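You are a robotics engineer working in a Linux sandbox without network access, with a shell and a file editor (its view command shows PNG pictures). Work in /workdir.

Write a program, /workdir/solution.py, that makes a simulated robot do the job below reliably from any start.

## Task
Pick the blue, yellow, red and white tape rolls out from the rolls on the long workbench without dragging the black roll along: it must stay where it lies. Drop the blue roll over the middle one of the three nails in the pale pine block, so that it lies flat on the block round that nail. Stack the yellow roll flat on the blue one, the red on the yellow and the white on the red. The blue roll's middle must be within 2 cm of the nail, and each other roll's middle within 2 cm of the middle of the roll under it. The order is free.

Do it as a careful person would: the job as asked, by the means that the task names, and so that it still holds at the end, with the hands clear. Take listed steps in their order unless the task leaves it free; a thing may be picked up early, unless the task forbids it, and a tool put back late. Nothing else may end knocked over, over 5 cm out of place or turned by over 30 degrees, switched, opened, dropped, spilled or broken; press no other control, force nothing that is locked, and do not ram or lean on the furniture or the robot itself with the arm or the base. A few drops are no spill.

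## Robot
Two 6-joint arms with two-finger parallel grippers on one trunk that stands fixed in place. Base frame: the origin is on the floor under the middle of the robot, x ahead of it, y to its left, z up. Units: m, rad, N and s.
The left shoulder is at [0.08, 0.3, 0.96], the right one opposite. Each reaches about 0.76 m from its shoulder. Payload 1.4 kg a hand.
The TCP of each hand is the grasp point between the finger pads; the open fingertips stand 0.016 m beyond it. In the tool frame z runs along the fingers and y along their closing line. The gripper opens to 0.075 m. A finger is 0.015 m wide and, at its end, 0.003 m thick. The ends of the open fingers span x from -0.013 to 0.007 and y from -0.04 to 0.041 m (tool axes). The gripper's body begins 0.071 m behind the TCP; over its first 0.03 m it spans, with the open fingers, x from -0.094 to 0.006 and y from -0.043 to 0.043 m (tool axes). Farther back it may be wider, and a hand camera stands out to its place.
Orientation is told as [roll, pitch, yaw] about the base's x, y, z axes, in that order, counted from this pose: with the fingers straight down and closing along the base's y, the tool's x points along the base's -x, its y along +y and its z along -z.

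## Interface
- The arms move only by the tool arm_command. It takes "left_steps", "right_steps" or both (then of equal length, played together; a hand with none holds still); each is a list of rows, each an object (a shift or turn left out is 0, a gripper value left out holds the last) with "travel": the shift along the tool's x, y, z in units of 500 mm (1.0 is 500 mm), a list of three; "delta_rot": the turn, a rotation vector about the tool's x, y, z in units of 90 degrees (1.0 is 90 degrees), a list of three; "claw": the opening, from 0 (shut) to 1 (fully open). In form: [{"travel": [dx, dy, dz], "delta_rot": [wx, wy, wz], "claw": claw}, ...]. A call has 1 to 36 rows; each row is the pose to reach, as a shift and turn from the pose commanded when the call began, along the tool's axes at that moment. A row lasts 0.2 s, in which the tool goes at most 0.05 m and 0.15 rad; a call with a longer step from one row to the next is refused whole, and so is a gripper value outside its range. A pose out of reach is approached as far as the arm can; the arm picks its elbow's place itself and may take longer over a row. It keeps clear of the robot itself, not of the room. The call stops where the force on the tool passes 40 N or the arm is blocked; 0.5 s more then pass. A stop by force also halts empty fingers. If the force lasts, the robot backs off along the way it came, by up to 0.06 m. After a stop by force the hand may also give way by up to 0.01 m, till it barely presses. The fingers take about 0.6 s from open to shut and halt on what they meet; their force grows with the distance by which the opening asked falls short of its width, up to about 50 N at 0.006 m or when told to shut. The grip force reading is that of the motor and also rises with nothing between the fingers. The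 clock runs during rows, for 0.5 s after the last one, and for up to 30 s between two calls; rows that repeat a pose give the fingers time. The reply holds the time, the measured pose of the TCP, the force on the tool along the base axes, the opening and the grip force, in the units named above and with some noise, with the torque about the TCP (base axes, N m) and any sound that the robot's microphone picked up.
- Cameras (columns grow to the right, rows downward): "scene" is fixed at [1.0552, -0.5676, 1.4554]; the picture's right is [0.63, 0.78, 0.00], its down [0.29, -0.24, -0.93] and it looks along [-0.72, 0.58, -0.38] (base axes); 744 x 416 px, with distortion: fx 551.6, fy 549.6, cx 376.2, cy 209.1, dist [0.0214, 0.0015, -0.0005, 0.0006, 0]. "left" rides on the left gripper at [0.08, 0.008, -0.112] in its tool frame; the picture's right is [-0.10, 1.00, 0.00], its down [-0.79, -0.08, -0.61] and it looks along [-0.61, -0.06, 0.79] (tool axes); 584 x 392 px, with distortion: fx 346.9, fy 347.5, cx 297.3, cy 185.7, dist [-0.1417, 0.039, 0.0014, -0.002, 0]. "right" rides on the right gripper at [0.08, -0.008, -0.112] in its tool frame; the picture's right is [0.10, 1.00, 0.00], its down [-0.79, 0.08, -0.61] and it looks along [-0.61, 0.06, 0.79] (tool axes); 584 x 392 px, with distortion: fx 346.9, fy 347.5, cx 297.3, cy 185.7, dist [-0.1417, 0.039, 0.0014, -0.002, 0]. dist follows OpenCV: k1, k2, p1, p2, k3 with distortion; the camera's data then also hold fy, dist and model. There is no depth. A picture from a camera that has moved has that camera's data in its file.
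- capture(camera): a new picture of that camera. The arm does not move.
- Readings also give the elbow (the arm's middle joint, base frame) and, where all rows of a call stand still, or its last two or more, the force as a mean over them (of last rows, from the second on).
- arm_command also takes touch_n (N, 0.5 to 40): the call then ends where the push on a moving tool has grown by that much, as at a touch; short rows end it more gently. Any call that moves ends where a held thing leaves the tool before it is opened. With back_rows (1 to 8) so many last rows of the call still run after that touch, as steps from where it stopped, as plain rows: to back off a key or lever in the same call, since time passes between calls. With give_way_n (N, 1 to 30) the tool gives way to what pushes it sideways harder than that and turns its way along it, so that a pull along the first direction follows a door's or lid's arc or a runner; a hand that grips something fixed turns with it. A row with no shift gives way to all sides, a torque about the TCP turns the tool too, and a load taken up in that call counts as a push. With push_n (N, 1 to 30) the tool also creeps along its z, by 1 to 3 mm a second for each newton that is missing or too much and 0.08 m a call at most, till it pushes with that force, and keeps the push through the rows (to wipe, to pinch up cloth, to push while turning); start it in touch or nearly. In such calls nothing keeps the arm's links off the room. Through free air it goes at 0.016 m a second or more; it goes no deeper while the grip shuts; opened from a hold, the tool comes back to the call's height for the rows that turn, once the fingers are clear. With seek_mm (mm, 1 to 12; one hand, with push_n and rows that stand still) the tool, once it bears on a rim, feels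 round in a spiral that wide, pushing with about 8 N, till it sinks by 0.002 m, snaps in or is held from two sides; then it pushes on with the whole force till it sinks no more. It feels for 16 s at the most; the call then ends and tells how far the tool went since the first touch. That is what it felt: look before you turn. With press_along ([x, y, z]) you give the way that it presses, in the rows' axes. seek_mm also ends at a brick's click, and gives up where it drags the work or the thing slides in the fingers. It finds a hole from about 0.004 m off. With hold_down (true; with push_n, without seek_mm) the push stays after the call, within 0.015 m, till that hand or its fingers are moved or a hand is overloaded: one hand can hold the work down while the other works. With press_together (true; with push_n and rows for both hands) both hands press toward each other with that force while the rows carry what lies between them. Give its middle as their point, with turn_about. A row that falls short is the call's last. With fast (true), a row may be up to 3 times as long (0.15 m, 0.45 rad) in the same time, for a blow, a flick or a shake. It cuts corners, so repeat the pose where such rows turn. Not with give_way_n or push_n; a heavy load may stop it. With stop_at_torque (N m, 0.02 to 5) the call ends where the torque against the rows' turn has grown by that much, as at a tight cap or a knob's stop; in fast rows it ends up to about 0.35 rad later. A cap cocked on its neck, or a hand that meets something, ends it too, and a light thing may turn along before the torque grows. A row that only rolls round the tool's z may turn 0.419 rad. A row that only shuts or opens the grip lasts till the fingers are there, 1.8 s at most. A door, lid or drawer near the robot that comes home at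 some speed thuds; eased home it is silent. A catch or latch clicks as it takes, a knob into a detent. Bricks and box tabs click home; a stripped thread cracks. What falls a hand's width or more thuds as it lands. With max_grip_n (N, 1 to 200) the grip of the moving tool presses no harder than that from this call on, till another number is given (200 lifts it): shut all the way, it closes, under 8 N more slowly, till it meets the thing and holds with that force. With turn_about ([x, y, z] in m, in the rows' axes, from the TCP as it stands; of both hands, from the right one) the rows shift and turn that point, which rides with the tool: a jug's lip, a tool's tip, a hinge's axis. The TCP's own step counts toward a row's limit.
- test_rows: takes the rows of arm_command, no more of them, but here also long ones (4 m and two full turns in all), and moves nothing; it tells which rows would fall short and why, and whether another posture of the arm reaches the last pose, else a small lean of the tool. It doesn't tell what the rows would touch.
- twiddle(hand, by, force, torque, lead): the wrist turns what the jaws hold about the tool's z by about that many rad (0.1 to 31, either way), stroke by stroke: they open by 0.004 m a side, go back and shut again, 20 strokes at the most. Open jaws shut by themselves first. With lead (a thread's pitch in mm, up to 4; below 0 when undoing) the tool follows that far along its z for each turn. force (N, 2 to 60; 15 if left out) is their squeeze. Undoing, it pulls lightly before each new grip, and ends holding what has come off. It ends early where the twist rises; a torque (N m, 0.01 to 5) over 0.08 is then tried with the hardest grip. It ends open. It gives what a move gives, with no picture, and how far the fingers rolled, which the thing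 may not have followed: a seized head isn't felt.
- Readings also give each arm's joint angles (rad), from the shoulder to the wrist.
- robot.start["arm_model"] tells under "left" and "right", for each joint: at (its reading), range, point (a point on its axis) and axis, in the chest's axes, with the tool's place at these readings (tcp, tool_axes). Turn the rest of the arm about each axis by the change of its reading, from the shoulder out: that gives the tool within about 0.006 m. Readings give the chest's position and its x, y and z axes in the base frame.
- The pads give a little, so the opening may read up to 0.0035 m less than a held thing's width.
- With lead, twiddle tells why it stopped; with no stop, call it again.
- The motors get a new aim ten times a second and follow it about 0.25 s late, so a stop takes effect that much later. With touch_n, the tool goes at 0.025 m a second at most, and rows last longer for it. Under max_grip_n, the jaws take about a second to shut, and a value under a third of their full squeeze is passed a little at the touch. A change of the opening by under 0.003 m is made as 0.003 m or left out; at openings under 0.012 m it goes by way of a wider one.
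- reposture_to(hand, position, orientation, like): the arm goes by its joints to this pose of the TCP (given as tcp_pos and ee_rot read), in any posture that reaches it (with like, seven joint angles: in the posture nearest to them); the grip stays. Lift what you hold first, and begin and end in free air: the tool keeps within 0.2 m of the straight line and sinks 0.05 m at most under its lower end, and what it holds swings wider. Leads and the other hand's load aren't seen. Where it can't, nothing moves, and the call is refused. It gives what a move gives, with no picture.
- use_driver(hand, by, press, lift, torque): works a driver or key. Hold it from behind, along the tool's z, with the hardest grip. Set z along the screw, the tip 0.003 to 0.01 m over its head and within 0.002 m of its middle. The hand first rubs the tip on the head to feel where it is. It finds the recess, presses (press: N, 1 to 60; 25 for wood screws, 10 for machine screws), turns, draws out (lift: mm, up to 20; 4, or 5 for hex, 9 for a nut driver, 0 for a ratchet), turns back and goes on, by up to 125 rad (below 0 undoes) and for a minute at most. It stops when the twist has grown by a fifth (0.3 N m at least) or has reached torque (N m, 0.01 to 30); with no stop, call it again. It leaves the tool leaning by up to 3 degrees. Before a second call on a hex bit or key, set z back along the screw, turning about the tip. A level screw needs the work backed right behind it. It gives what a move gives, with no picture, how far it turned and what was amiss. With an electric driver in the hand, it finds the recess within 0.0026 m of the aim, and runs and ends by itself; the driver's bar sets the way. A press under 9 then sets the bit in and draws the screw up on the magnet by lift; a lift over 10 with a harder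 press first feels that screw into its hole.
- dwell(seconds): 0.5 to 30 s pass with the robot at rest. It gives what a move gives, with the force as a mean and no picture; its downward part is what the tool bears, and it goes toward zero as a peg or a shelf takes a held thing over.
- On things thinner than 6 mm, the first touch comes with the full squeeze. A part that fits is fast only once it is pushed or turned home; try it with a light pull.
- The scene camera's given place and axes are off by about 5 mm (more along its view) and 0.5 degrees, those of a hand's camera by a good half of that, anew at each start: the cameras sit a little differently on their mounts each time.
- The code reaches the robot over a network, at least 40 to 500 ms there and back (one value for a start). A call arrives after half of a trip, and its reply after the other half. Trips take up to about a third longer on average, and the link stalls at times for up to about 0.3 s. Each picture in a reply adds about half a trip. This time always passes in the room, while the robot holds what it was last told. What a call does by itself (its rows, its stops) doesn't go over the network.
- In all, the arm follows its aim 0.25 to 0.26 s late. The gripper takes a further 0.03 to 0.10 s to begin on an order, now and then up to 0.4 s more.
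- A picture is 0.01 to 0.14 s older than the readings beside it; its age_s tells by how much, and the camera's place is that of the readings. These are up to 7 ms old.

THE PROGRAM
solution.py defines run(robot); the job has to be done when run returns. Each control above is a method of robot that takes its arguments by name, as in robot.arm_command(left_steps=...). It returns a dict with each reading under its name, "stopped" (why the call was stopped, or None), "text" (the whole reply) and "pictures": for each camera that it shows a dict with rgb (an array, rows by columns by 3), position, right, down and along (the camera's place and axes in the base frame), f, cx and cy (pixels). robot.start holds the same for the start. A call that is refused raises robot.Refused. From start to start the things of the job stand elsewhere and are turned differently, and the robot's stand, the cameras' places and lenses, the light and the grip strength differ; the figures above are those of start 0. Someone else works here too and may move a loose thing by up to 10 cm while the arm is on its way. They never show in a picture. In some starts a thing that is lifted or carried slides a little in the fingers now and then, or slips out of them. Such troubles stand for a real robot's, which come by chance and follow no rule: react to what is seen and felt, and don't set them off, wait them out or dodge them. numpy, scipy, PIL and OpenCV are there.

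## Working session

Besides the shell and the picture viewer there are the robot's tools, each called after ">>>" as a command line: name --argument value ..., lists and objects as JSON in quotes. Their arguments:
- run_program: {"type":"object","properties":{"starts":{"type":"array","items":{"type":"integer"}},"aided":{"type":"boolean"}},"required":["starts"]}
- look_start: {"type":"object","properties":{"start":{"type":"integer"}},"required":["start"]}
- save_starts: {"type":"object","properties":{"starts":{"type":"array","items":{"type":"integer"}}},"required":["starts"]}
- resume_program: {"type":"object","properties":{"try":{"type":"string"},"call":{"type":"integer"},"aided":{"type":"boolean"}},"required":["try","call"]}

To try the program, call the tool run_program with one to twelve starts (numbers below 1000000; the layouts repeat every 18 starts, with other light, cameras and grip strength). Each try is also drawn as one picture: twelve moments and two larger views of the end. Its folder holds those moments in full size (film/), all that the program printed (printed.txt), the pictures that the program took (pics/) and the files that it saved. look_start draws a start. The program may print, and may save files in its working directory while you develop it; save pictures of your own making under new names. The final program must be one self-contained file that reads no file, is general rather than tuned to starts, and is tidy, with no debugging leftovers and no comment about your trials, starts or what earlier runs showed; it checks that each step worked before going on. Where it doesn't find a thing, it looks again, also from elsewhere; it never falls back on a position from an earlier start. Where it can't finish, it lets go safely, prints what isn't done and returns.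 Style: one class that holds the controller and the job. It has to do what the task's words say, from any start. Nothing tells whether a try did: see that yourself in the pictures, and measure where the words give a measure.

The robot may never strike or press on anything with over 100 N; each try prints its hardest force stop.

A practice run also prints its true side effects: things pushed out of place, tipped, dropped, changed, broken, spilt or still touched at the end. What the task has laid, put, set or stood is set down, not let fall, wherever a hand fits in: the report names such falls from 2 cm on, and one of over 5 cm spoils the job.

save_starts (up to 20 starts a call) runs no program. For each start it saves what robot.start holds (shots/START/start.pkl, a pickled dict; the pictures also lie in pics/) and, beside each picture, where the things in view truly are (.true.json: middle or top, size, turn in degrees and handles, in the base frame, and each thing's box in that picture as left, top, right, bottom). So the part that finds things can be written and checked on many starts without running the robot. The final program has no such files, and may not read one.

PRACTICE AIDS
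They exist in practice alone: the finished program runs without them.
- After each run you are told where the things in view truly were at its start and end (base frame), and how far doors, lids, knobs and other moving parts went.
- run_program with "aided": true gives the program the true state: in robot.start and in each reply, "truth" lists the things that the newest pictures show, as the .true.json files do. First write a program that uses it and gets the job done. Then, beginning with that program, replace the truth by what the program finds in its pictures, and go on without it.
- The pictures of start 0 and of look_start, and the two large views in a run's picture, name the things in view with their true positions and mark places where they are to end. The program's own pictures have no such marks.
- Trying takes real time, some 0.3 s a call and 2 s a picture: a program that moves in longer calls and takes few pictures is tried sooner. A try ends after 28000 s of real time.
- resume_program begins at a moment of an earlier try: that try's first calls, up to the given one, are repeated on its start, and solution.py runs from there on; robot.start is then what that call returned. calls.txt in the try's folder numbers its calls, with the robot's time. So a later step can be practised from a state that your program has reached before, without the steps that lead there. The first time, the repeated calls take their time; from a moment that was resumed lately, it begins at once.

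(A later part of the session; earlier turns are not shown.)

View /workdir/runs/027_start822742/film.png

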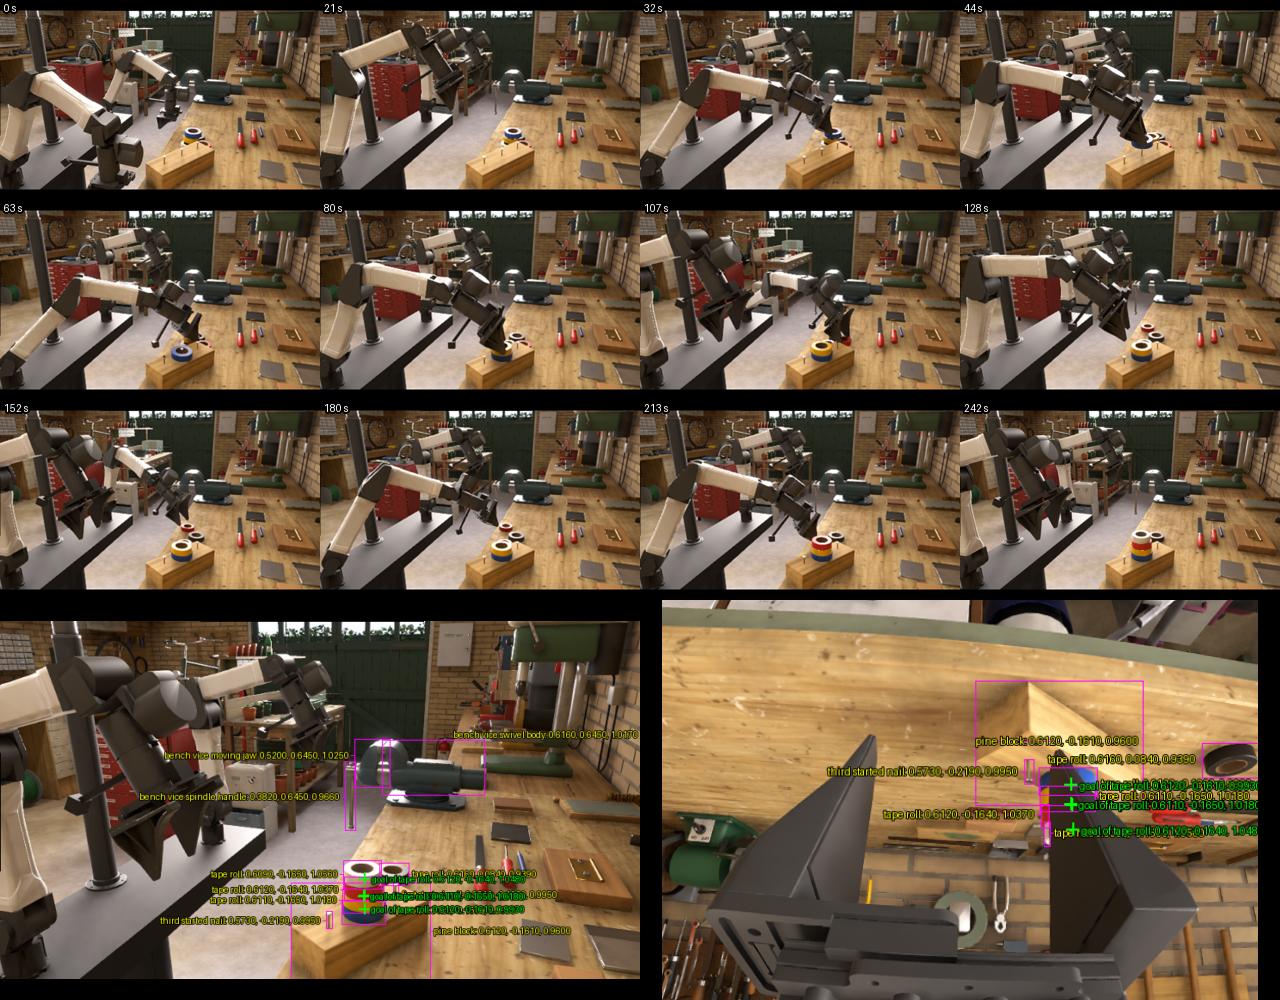

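View /workdir/pics/nudge2_822742.png

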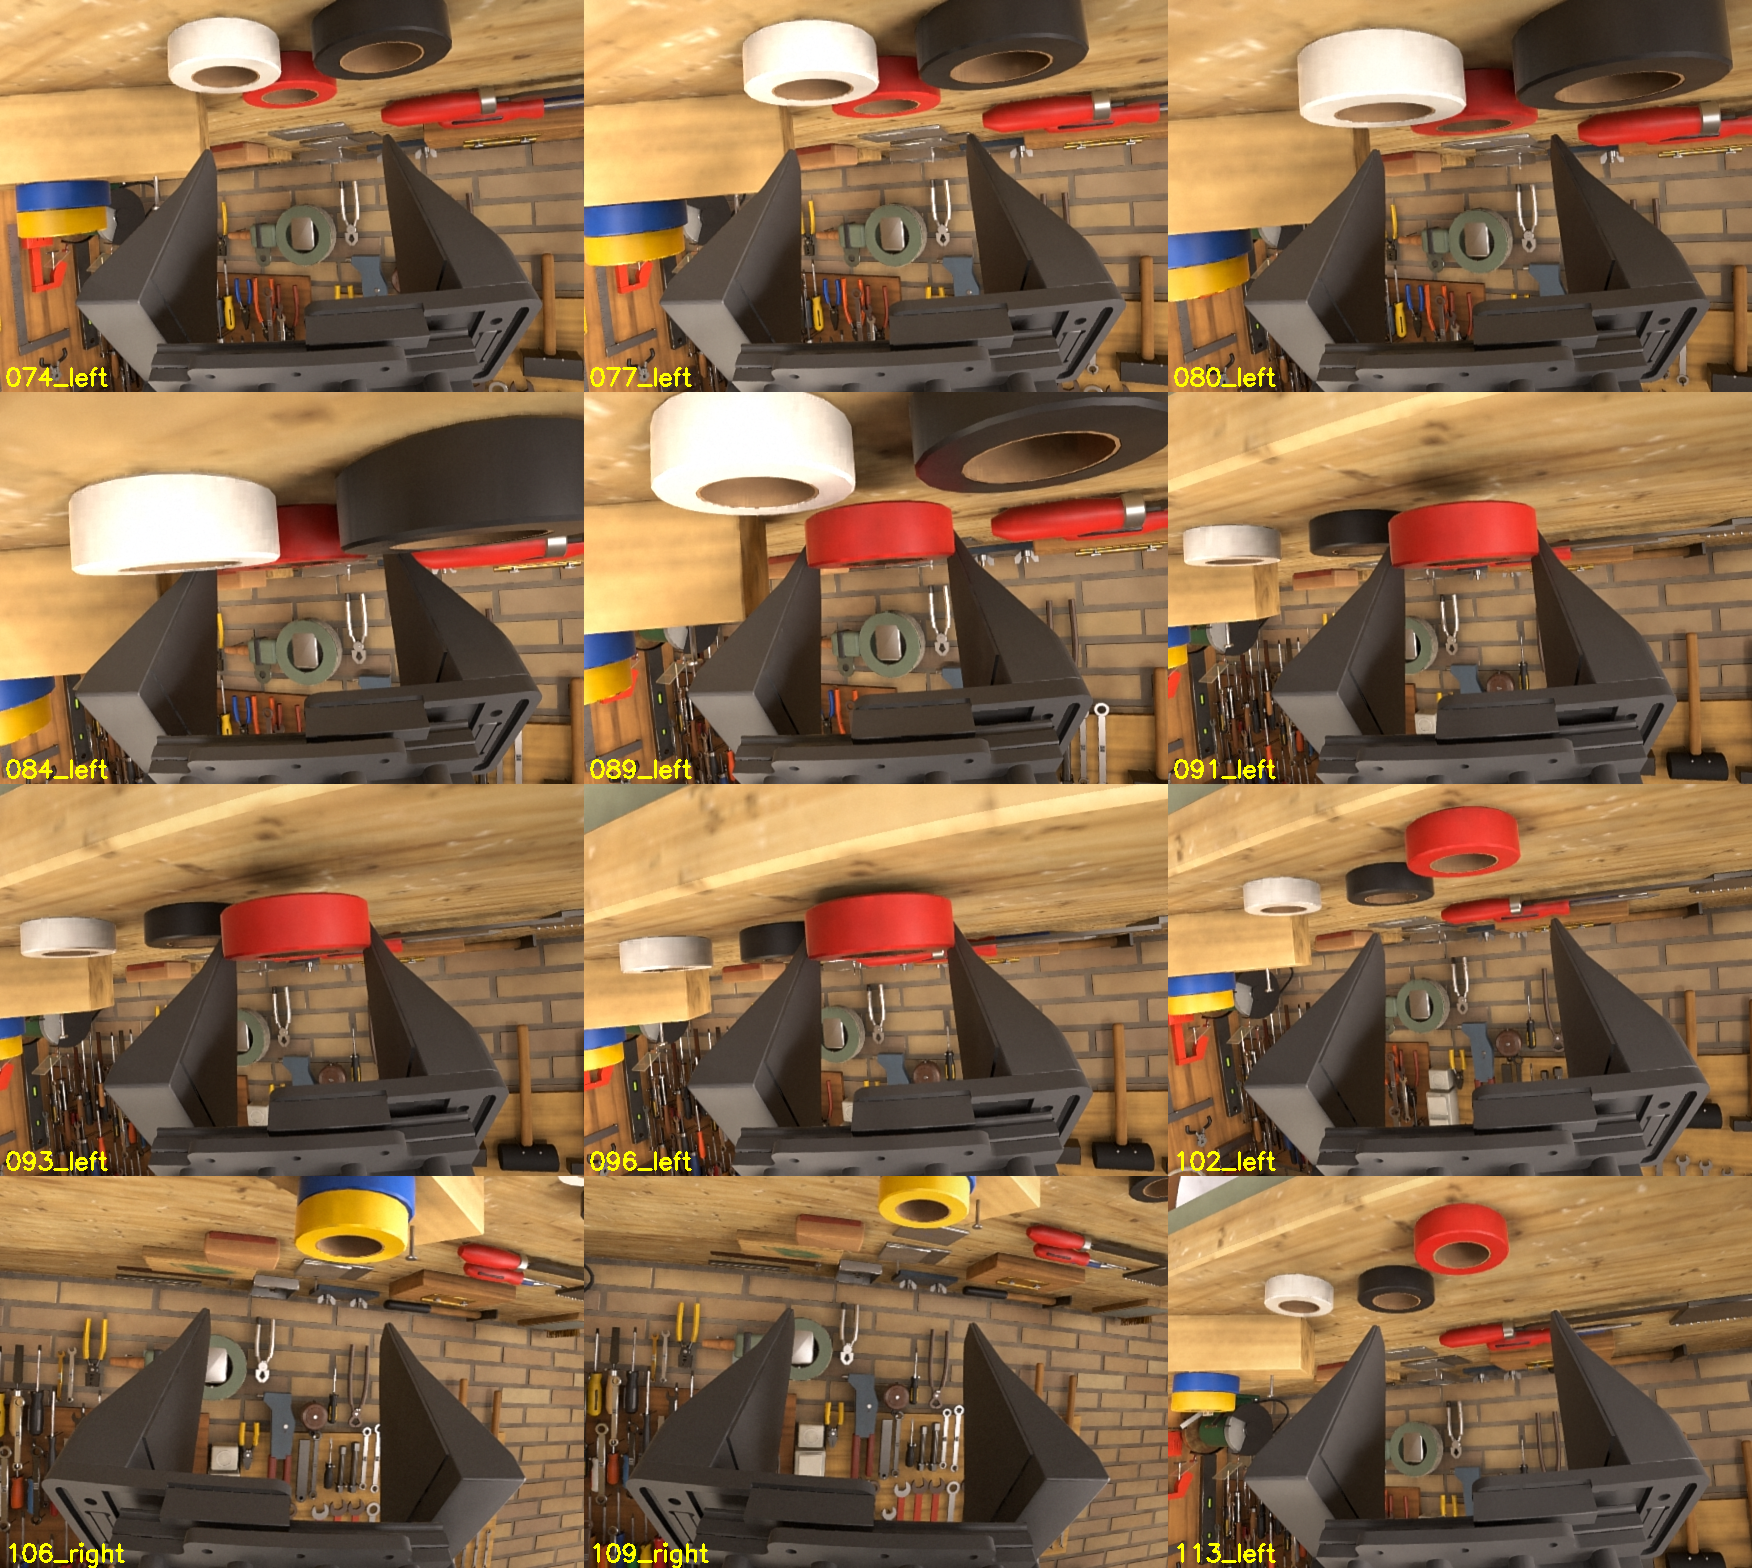

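View /workdir/pics/nudge3_822742.png

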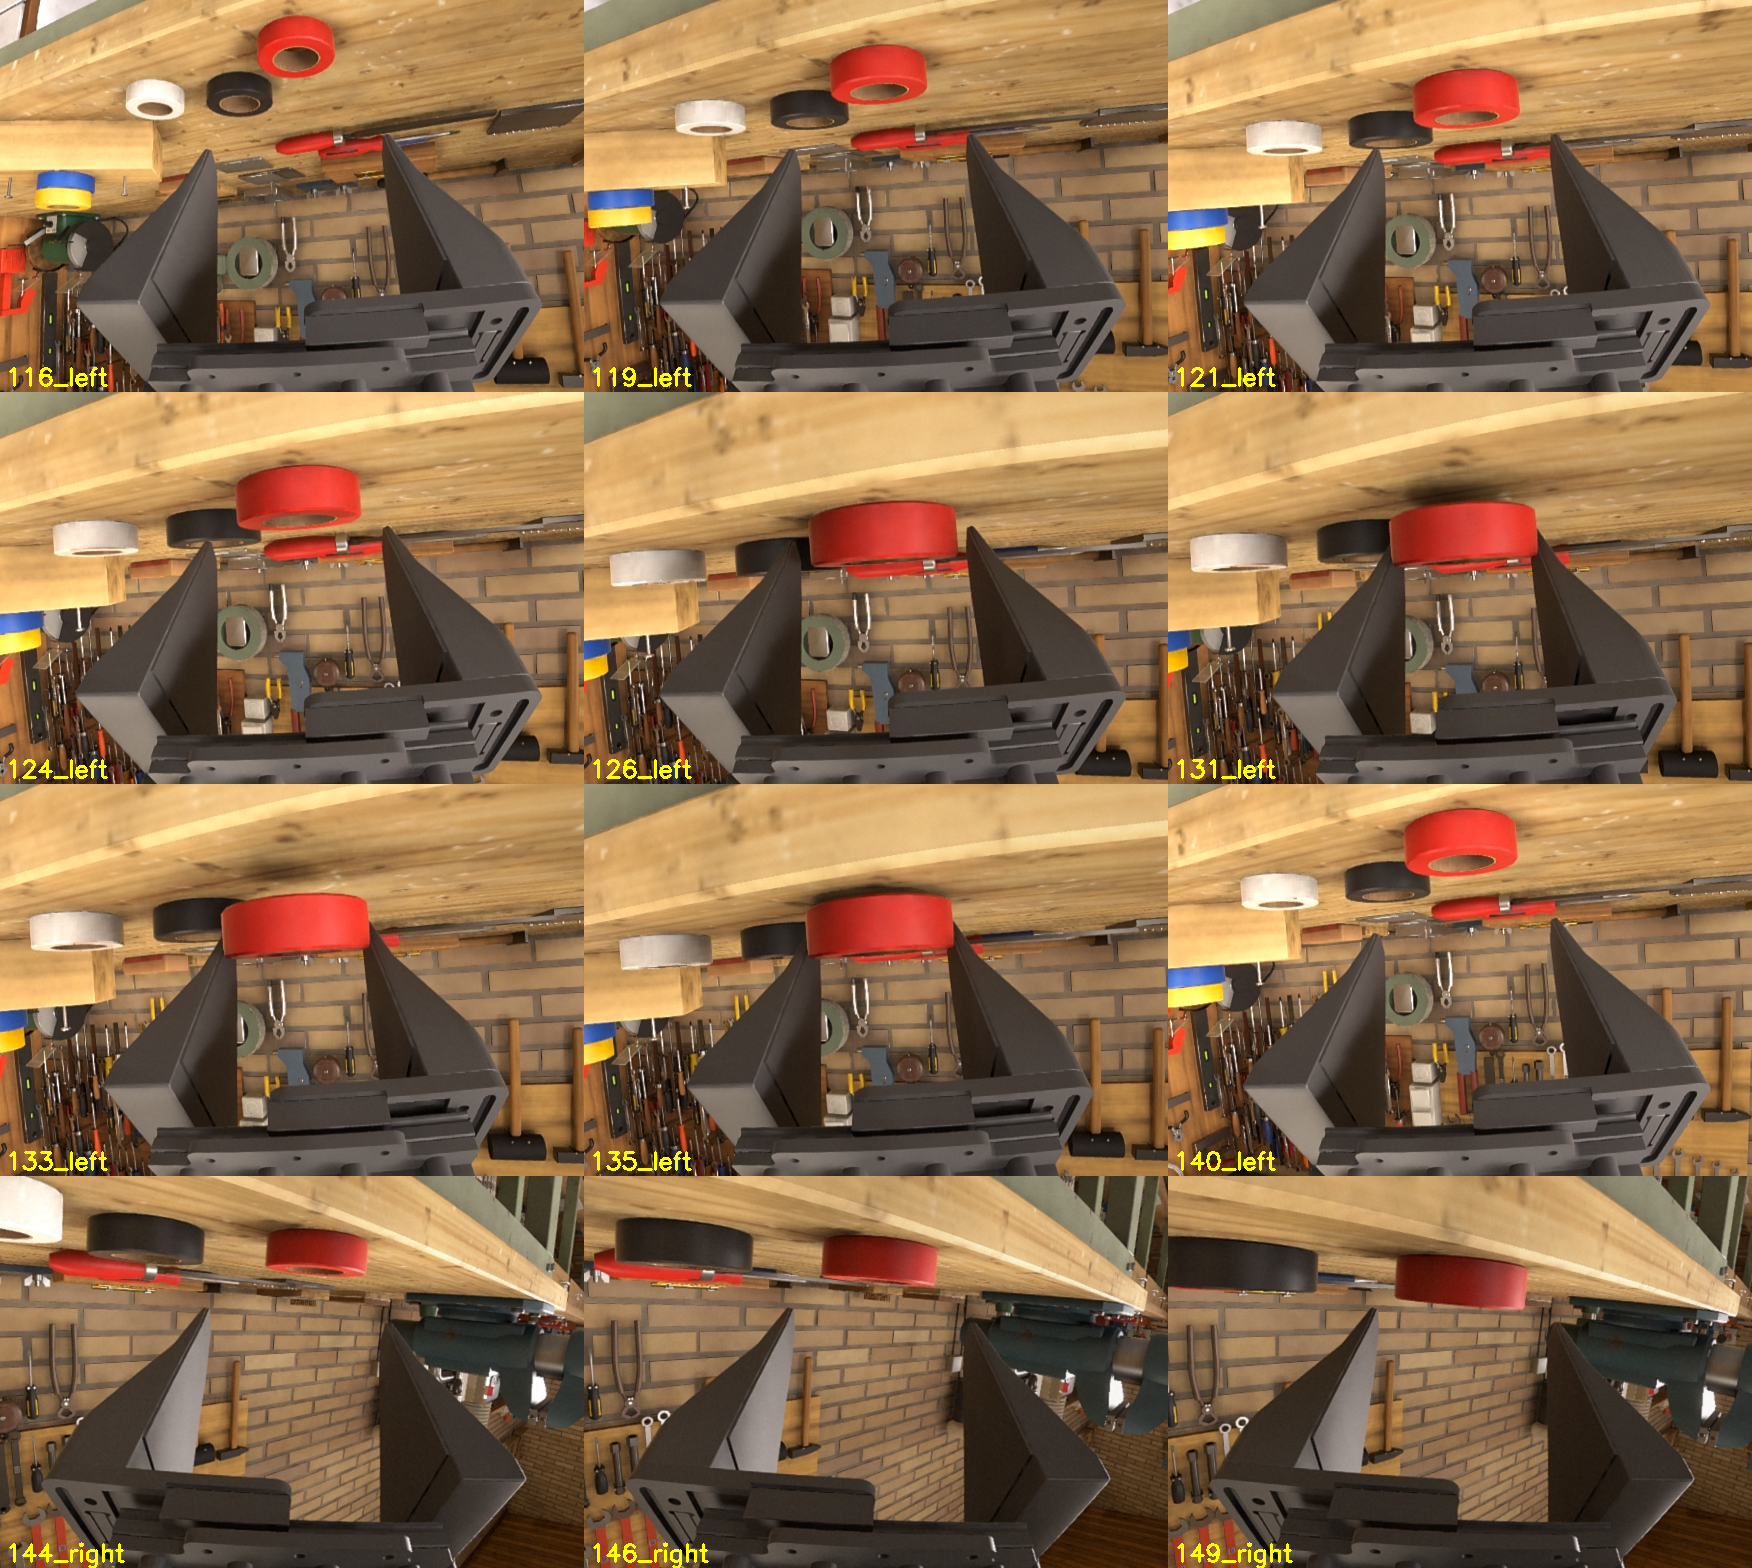

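```bash
cd /workdir && cat build.sh && wc -l src/* && cat src/e_job.py
```

```text
#!/bin/sh
cd /workdir
if [ "$1" = dev ]; then cat src/*.py dev_tail.py faults_${2:-none}.py > solution.py; else cat src/*.py | grep -v '# dev$' > solution.py; fi
python3 -m py_compile solution.py
  161 src/a_head.py
  394 src/b_vision.py
  101 src/b_zplan.py
  345 src/c_sight.py
  161 src/d_motion.py
  370 src/e_job.py
 1532 total

    def viewpoints(self, missing):
        """Ever more places to look from for the missing things: hand, target and distance."""
        for distance in (0.3, 0.38):
            for name in [name for name in THINGS if name in missing & self.known]:
                target = np.r_[self.thing(name)[:2], min(self.thing(name)[2], BENCH_Z + 0.08)]
                ways = {hand: np.linalg.norm(target - self.base[hand]) - 0.1 * (hand == self.active) for hand in HANDS}
                for hand in sorted(ways, key=ways.get):
                    if name in missing:
                        yield hand, target, distance
            self.take_hand(None)
            targets = self.scene_hints(missing) + [self.thing(name)[:3] for name in missing & self.known & {"block"}]
            for target in targets + [np.array([self.edge[0] + 0.1, y, BENCH_Z]) for y in (0.1, -0.1, 0.3, -0.3)]:
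                for hand in HANDS:
                    if np.linalg.norm(target - self.base[hand]) < 0.8:
                        yield hand, target, distance

    def find(self, names):
        """Looks till all these things have been seen afresh; a roll that stays hidden is left for later."""
        missing = set(names)
        for hand, target, distance in self.viewpoints(missing):
            missing -= self.look_at(hand, target, distance, missing)
            if not missing:
                return
        if "block" in missing:
            raise Impasse("the block can't be found")
        self.known -= missing & set(ORDER)
        self.doubted -= missing

    def study(self, name):
        """Looks closely at a roll with each hand that is near enough."""
        for hand in HANDS:
            if np.linalg.norm(self.thing(name)[:3] - self.base[hand]) < 0.8:
                self.look_at(hand, self.thing(name)[:3], 0.22, {name})
        self.studied = True

    def survey(self):
        """Finds the bench's edge and all things, and learns each hand's pose error on the way."""
        hints = self.scene_hints(("block",) + ORDER[:3])
        places = hints[:1] + [self.thing("block")[:3]] * ("block" in self.known)
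        middle = np.mean(places, 0) if places else np.array([0.58, 0, 0])
        target = np.array([min(middle[0], 0.6) - 0.03, middle[1], BENCH_Z + 0.02])
        seen = set()
        for hand in HANDS:
            seen |= self.look_at(hand, target, 0.38, set(THINGS) - seen)
            self.measure_edge()
            if seen - {"block"}:
                heap = np.mean([self.thing(name)[:3] for name in seen - {"block"}], 0)
                seen |= self.look_at(hand, heap, 0.28, set(THINGS) - seen)
                self.measure_edge()
        self.doubted = set(THINGS) - seen
        return True

    # ------------------------------------------------------------------------------ planning

    def ease(self, hand, places, axes, obstacles, rise):
        """How well (1: with room to spare, 0: just) the hand can grip or let go at these poses."""
        room = [(clearances(HAND_SHAPE, places - back * axes[..., 2], axes, obstacles) / HAND_SHAPE[:, 4]).min(-1)
                for back in (0, 0.025, 0.055, STAND_OFF)]
        slack = [self.slack(hand, places + UP * up, axes) / 0.022 for up in (0, rise)]
        sight = 0.5 + 0.5 * ramp((places + axes @ self.mount[hand][0])[..., 2] - BENCH_Z, -0.005, 0.01)
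        return np.minimum.reduce(room + slack + [sight])

    def grips(self, roll, obstacles, rise=LIFT):
        """For each hand and lean, the ease of the best grip of a roll that lies so, and its heading."""
        leans, swerves = np.meshgrid(LEANS, SWERVES, indexing="ij")
        eases, headings = [], []
        for hand in HANDS:
            heading = self.azimuth(hand, roll) + swerves
            ease = self.ease(hand, *grip_poses(roll, heading, leans), obstacles, rise) - 0.1 * np.abs(swerves)
            eases.append(ease.max(1))
            headings.append(heading[0, ease.argmax(1)])
        return np.array(eases), np.array(headings)

    def seat(self, name):
        """Where a roll of the stack belongs, and how far above that it has to pass to get there."""
        level = ORDER.index(name)
        nail = nail_feet(self.thing("block"))[1]
        under = self.thing(ORDER[level - 1]) if level and self.in_place(ORDER[level - 1]) else None
        middle = nail + UP * (level + 0.5) * ROLL_H if under is None else under[:3] + UP * ROLL_H
        return np.r_[middle, 0, 0], max(NAIL_H - level * ROLL_H, 0) + 0.012

    def in_place(self, name):
        """Whether this roll, and each one under it, lies flat where it belongs."""
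        level, roll = ORDER.index(name), self.thing(name)
        if name not in self.known or self.holds(name) or (level and not self.in_place(ORDER[level - 1])):
            return False
        off = roll - self.seat(name)[0]
        return np.linalg.norm(off[:2]) < 0.013 and abs(off[2]) < 0.006 and np.linalg.norm(off[3:]) < 0.12

    def free_spots(self, name, middle, spread):
        """Places for this roll along a stretch of the bench's edge, with nothing else close by."""
        xs, ys = grid([0.06, 0.09], middle + span(spread, 0.03)).T
        spots = np.c_[self.edge[0] + self.edge[1] * ys + xs, ys, np.full(len(ys), BENCH_Z + ROLL_H / 2), 0 * ys, 0 * ys]
        rooms = [distance_to(spots[:, :3], *item) for item in self.obstacles(name).items() if item[0] != "bench"]
        return spots[np.min(rooms, 0) >= RADIUS[name] + 0.02]

    def plan(self, name, aside=False):
        """The best next transfer of a roll: onto the stack if that is easy, else to a spot from where it is."""
        obstacles = self.things(name)
        picks, headings = self.grips(self.thing(name), obstacles)
        picks -= 0.1 * np.abs(LEANS - 0.75)
        for earlier in self.attempts:
            if earlier.name == name:
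                picks[HANDS.index(earlier.hand)] -= 0.1 * ramp(np.abs(LEANS - earlier.lean), 0.15, 0)
        seat, rise = self.seat(name)
        puts = self.grips(seat, obstacles, rise)[0]

        def transfer(ends, spot, later):
            costs = risk(picks) + risk(ends)
            i, j = np.unravel_index(costs.argmin(), costs.shape)
            return SimpleNamespace(name=name, hand=HANDS[i], lean=LEANS[j], heading=headings[i, j], spot=spot,
                                   ease=min(picks[i, j], ends[i, j]), cost=costs[i, j] + later)

        options = [] if aside else [transfer(puts, None, 0)]
        if aside or options[0].cost > risk(picks.max()) + RELAY_COST:
            for spot in self.free_spots(name, self.thing(name)[1], 0.27):
                there = self.grips(spot, obstacles)[0]
                detour = RELAY_COST + 0.2 * np.linalg.norm(spot[:3] - self.thing(name)[:3])
                options.append(transfer(there, spot, detour + (risk(there) + risk(puts)).min()))
        if not options:
            raise Impasse(f"there is no free spot for the {name} roll")
        return min(options, key=lambda option: option.cost)

    def covering(self, name):
        """The rolls that lie on this one, the highest first."""
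        roll = self.thing(name)
        above = [other for other in RADIUS if other in self.known and self.thing(other)[2] > roll[2] + ROLL_H / 2
                 and np.linalg.norm(self.thing(other)[:2] - roll[:2]) < RADIUS[name] + RADIUS[other] - 0.003]
        return sorted(above, key=lambda other: -self.thing(other)[2])

    def next_plan(self, name):
        """The transfer that brings this roll nearer to its seat; that may be one of a roll in its way."""
        if self.covering(name):
            return self.plan(self.covering(name)[0], aside=True)
        plan = self.plan(name)
        if plan.ease < 0.45:
            best = self.grips(self.thing(name), self.things(name))[0].max()
            for other in ORDER[ORDER.index(name) + 1:]:
                if self.grips(self.thing(name), self.things(name, other))[0].max() > best + 0.2:
                    plan = max(plan, self.plan(other, aside=True), key=lambda option: option.ease)
        return plan

    # ------------------------------------------------------------------------------ handling

    def pick(self, plan):
        name, hand = plan.name, plan.hand
        planned = self.things()
        self.attempts.append(plan)
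        self.take_hand(hand)

        def grip_pose(back):
            place, axes = grip_poses(self.thing(name), plan.heading, plan.lean)
            return place - back * axes[:, 2], axes

        def check():
            self.drift(name, [0.002] * 3 + [0, 0])
            if name not in self.look(hand) and self.visible_share(self.view, name) > 0.35:
                self.doubted.add(name)
                raise Setback(f"the {name} roll isn't where it was")
            for other in planned.keys() - {"bench"}:
                gone = other in self.doubted - {"block"} and len(self.attempts) < 3
                if gone or np.linalg.norm(self.thing(other)[:3] - planned[other][:3]) > 0.012:
                    raise Setback(f"the {other} one has moved")

        self.travel(hand, *grip_pose(STAND_OFF))
        self.check_block()
        check()
        self.move(hand, [grip_pose(0.058)], 0.012, fine=True)
        check()
        self.move(hand, [grip_pose(0.03)], 0.008, fine=True)
        self.settle(hand, *grip_pose(0.03), [0.006, 0.0012, 0.004])
        check()
        self.move(hand, [grip_pose(-0.001)], 0.006, fine=True)
        self.settle(hand, *grip_pose(0), GRIP_TOLERANCE)
        for _ in range(3):
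            check()
            self.note("miss", np.round(self.miss(hand, grip_pose(0)[0]) * 1000, 1))  # dev
            if not self.settle(hand, *grip_pose(0), 1.3 * GRIP_TOLERANCE):
                break
        with suppress(Setback):
            self.set_claw(hand, 0, 0, max_grip_n=6)
        self.set_claw(hand, 0, max_grip_n=200)
        if not 0.8 < self.reading[hand + "_opening"] / (2 * RADIUS[name]) < 1.12:
            raise Setback(f"the fingers missed the {name} roll")
        place, axes = self.true_pose(hand)
        roll = self.thing(name)
        self.held = SimpleNamespace(
            name=name, hand=hand, offset=(roll[:3] - place) @ axes * [1, 0, 1], axis=roll_axis(roll) @ axes,
            spot=plan.spot, origin=roll * [1, 1, 1, 0, 0], tried=[], setbacks=0)
        self.move(hand, [(place + UP * (LIFT + 0.003), axes)], 0.006, fine=True)
        self.check_hold()

    def grips_roll(self):
        return self.held is not None and self.reading[self.held.hand + "_opening"] > RADIUS[self.held.name]

    def check_hold(self):
        """Looks at the held roll, and at the roll that it is to lie on."""
        held = self.held
        if not self.grips_roll():
            raise Setback(f"the {held.name} roll has slipped out of the fingers")
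        missed = {name for name in set(RADIUS) - self.look(held.hand) if self.visible_share(self.view, name) > 0.35}
        if held.name in missed and held.setbacks < 3:
            raise Setback(f"the {held.name} roll doesn't sit in the fingers as it did")
        for under in ORDER[:ORDER.index(held.name)][-1:] * (held.spot is None):
            if (under in missed and self.alarms < 2) or not self.in_place(under):
                self.alarms += 1
                self.doubted.add(under)
                self.distrust_block()
                raise Setback(f"the {under} roll isn't where it was")

    def goal(self, spot):
        """Where the held roll is to lie, on a spot or else on the stack, and how high it has to pass."""
        return self.seat(self.held.name) if spot is None else (spot, LIFT)

    def put_poses(self, spot, headings, tips, above):
        """Tool poses that have the held roll this far above its goal, flat but for a slight tip."""
        axis = self.held.axis
        ahead = unit(np.array([0, 0, 1]) - axis * axis[2])
        axes = lean_axes(headings, tips) @ TOOL_DOWN @ np.array([ahead, np.cross(axis, ahead), axis])
        heights = above + RADIUS[self.held.name] * np.abs(tips)
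        return self.goal(spot)[0][:3] + np.multiply.outer(heights, UP) - axes @ self.held.offset, axes

    def put_ease(self, spot, headings, tips):
        poses = self.put_poses(spot, headings, tips, 0)
        return self.ease(self.held.hand, *poses, self.obstacles(self.held.name), self.goal(spot)[1])

    def best_put(self, spot):
        """The best way to lay the held roll at its goal: its ease, its heading and its tip."""
        swerves, tips = grid(SWERVES, TIPS).T
        headings = self.azimuth(self.held.hand, self.goal(spot)[0]) + swerves
        eases = self.put_ease(spot, headings, tips) - 0.1 * np.abs(swerves)
        best = np.argmin(risk(eases) + 4 * np.abs(tips))
        return eases[best], headings[best], tips[best]

    def spare_spot(self):
        """A near spot, free or where it came from, on which the held roll can be set down."""
        held, place = self.held, self.true_pose(self.held.hand)[0]
        spots = np.r_[self.free_spots(held.name, (place + self.base[held.hand])[1] / 2, 0.42), [held.origin]]
        eases, _, tips = np.array([self.best_put(spot) for spot in spots]).T
        costs = risk(eases) + 4 * np.abs(tips) + np.linalg.norm(spots[:, :3] - place, axis=1)
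        for spot in held.tried:
            costs += 0.15 * (np.linalg.norm(spots - spot, axis=1) < 0.05)
        held.tried.append(spots[costs.argmin()])
        return held.tried[-1]

    def put_down(self):
        held, hand = self.held, self.held.hand
        if self.best_put(held.spot)[0] < 0.05:
            held.spot = self.spare_spot()
        ease, heading, tip = self.best_put(held.spot)
        rise = self.goal(held.spot)[1]
        self.note("put ease %.2f tip %.2f" % (ease, tip), held.spot)  # dev

        def pose(above):
            return self.put_poses(held.spot, heading, tip, above)

        def check():
            self.check_hold()
            if self.put_ease(held.spot, heading, tip) < min(ease - 0.3, 0.15) and held.setbacks < 3:
                raise Setback(f"the {held.name} roll, as it is held now, can't be laid down that way")

        self.travel(hand, *pose(rise + 0.004))
        self.check_block()
        for _ in range(3):
            check()
            if not self.settle(hand, *pose(rise), [0.004, 0.004, 0.009]):
                break
        self.move(hand, [pose(0.007)], 0.006, fine=True)
        check()
        self.settle(hand, *pose(0.007), [0.003, 0.003, 0.009])
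        if self.touch_down(hand, pose(0)[0]) > 0.008 and held.setbacks < 3:
            raise Setback(f"the {held.name} roll doesn't come down on its place")
        self.attempts = []
        self.let_go(hand)

    def let_go(self, hand):
        """Opens the fingers and draws them back the way they point."""
        place, axes = self.true_pose(hand)
        if self.held:
            self.put(self.held.name, place + axes @ self.held.offset)
            self.doubted |= {self.held.name} | set(THINGS) - self.known
        self.held, self.studied = None, False
        self.set_claw(hand, 1, 1)
        self.move(hand, [(place + UP * 0.003, axes), (place - 0.06 * axes[:, 2] + UP * 0.006, axes)], 0.01, fine=True)
        self.look(hand)

    def recover(self):
        """Brings the working hand into the clear after a setback, and decides where a held roll goes now."""
        hand, held = self.active, self.held
        if hand is None:
            return
        if held:
            held.setbacks += 1
            self.set_claw(hand, 0, 0)
        if not self.grips_roll():
            self.let_go(hand)
            return
        place, axes = self.true_pose(hand)
        self.move(hand, [(place + UP * 0.012 - 0.006 * axes[:, 2], axes)], 0.01, fine=True)
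        under = ORDER[:ORDER.index(held.name)]
        stack_sound = not self.doubted & {"block", *under} and all(map(self.in_place, under))
        if held.setbacks > 2 or (held.spot is None and not stack_sound):
            held.spot = self.spare_spot()

    # ------------------------------------------------------------------------------ the job

    def step(self):
        """Does the next thing that is needed; tells whether the job was found done."""
        if self.held:
            self.put_down()
        elif self.doubted:
            self.find(self.doubted)
        elif not self.in_place(ORDER[-1]):
            name = next(name for name in ORDER if not self.in_place(name))
            if name not in self.known:
                raise Impasse(f"the {name} roll can't be found")
            plan = self.next_plan(name)
            self.note("plan", plan.name, plan.hand, np.round(np.degrees([plan.lean, plan.heading])), plan.spot, round(plan.ease, 2), round(plan.cost, 2))  # dev
            if plan.ease < 0.3 and not self.studied:
                self.study(name)
            elif plan.ease < 0.05:
                raise Impasse(f"no hand has the room and the reach to move the {name} roll")
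            else:
                self.pick(plan)
        else:
            self.find(THINGS)
            self.take_hand(None)
            return self.in_place(ORDER[-1])
        return False

    def wind_up(self):
        """Sets down what is held and parks the hand; tells whether that is done."""
        if self.held:
            self.held.spot = self.spare_spot()
            self.put_down()
        self.take_hand(None)
        return True

    def persist(self, step, tries):
        """Repeats a step till it reports success, and recovers from each setback on the way."""
        trouble = False
        for _ in range(tries):
            try:
                if trouble:
                    trouble = False
                    self.recover()
                if step():
                    return
            except (Setback, self.robot.Refused) as setback:
                print("Setback:", setback)
                self.note("SETBACK", setback)  # dev
                trouble = True
        raise Impasse("there were too many setbacks")

    def work(self):
        try:
            self.persist(self.unfold, 3)
            self.persist(self.survey, 3)
            self.persist(self.step, 45)
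            print("Done: the four rolls are stacked round the middle nail.")
        except Impasse as impasse:
            undone = [name for name in ORDER if "block" not in self.known or not self.in_place(name)]
            print(f"Not done, as {impasse}.  Rolls not in their place: {', '.join(undone) or 'none known'}.")
            with suppress(Impasse):
                self.persist(self.wind_up, 4)


def run(robot):
    TapeStacker(robot).work()
```

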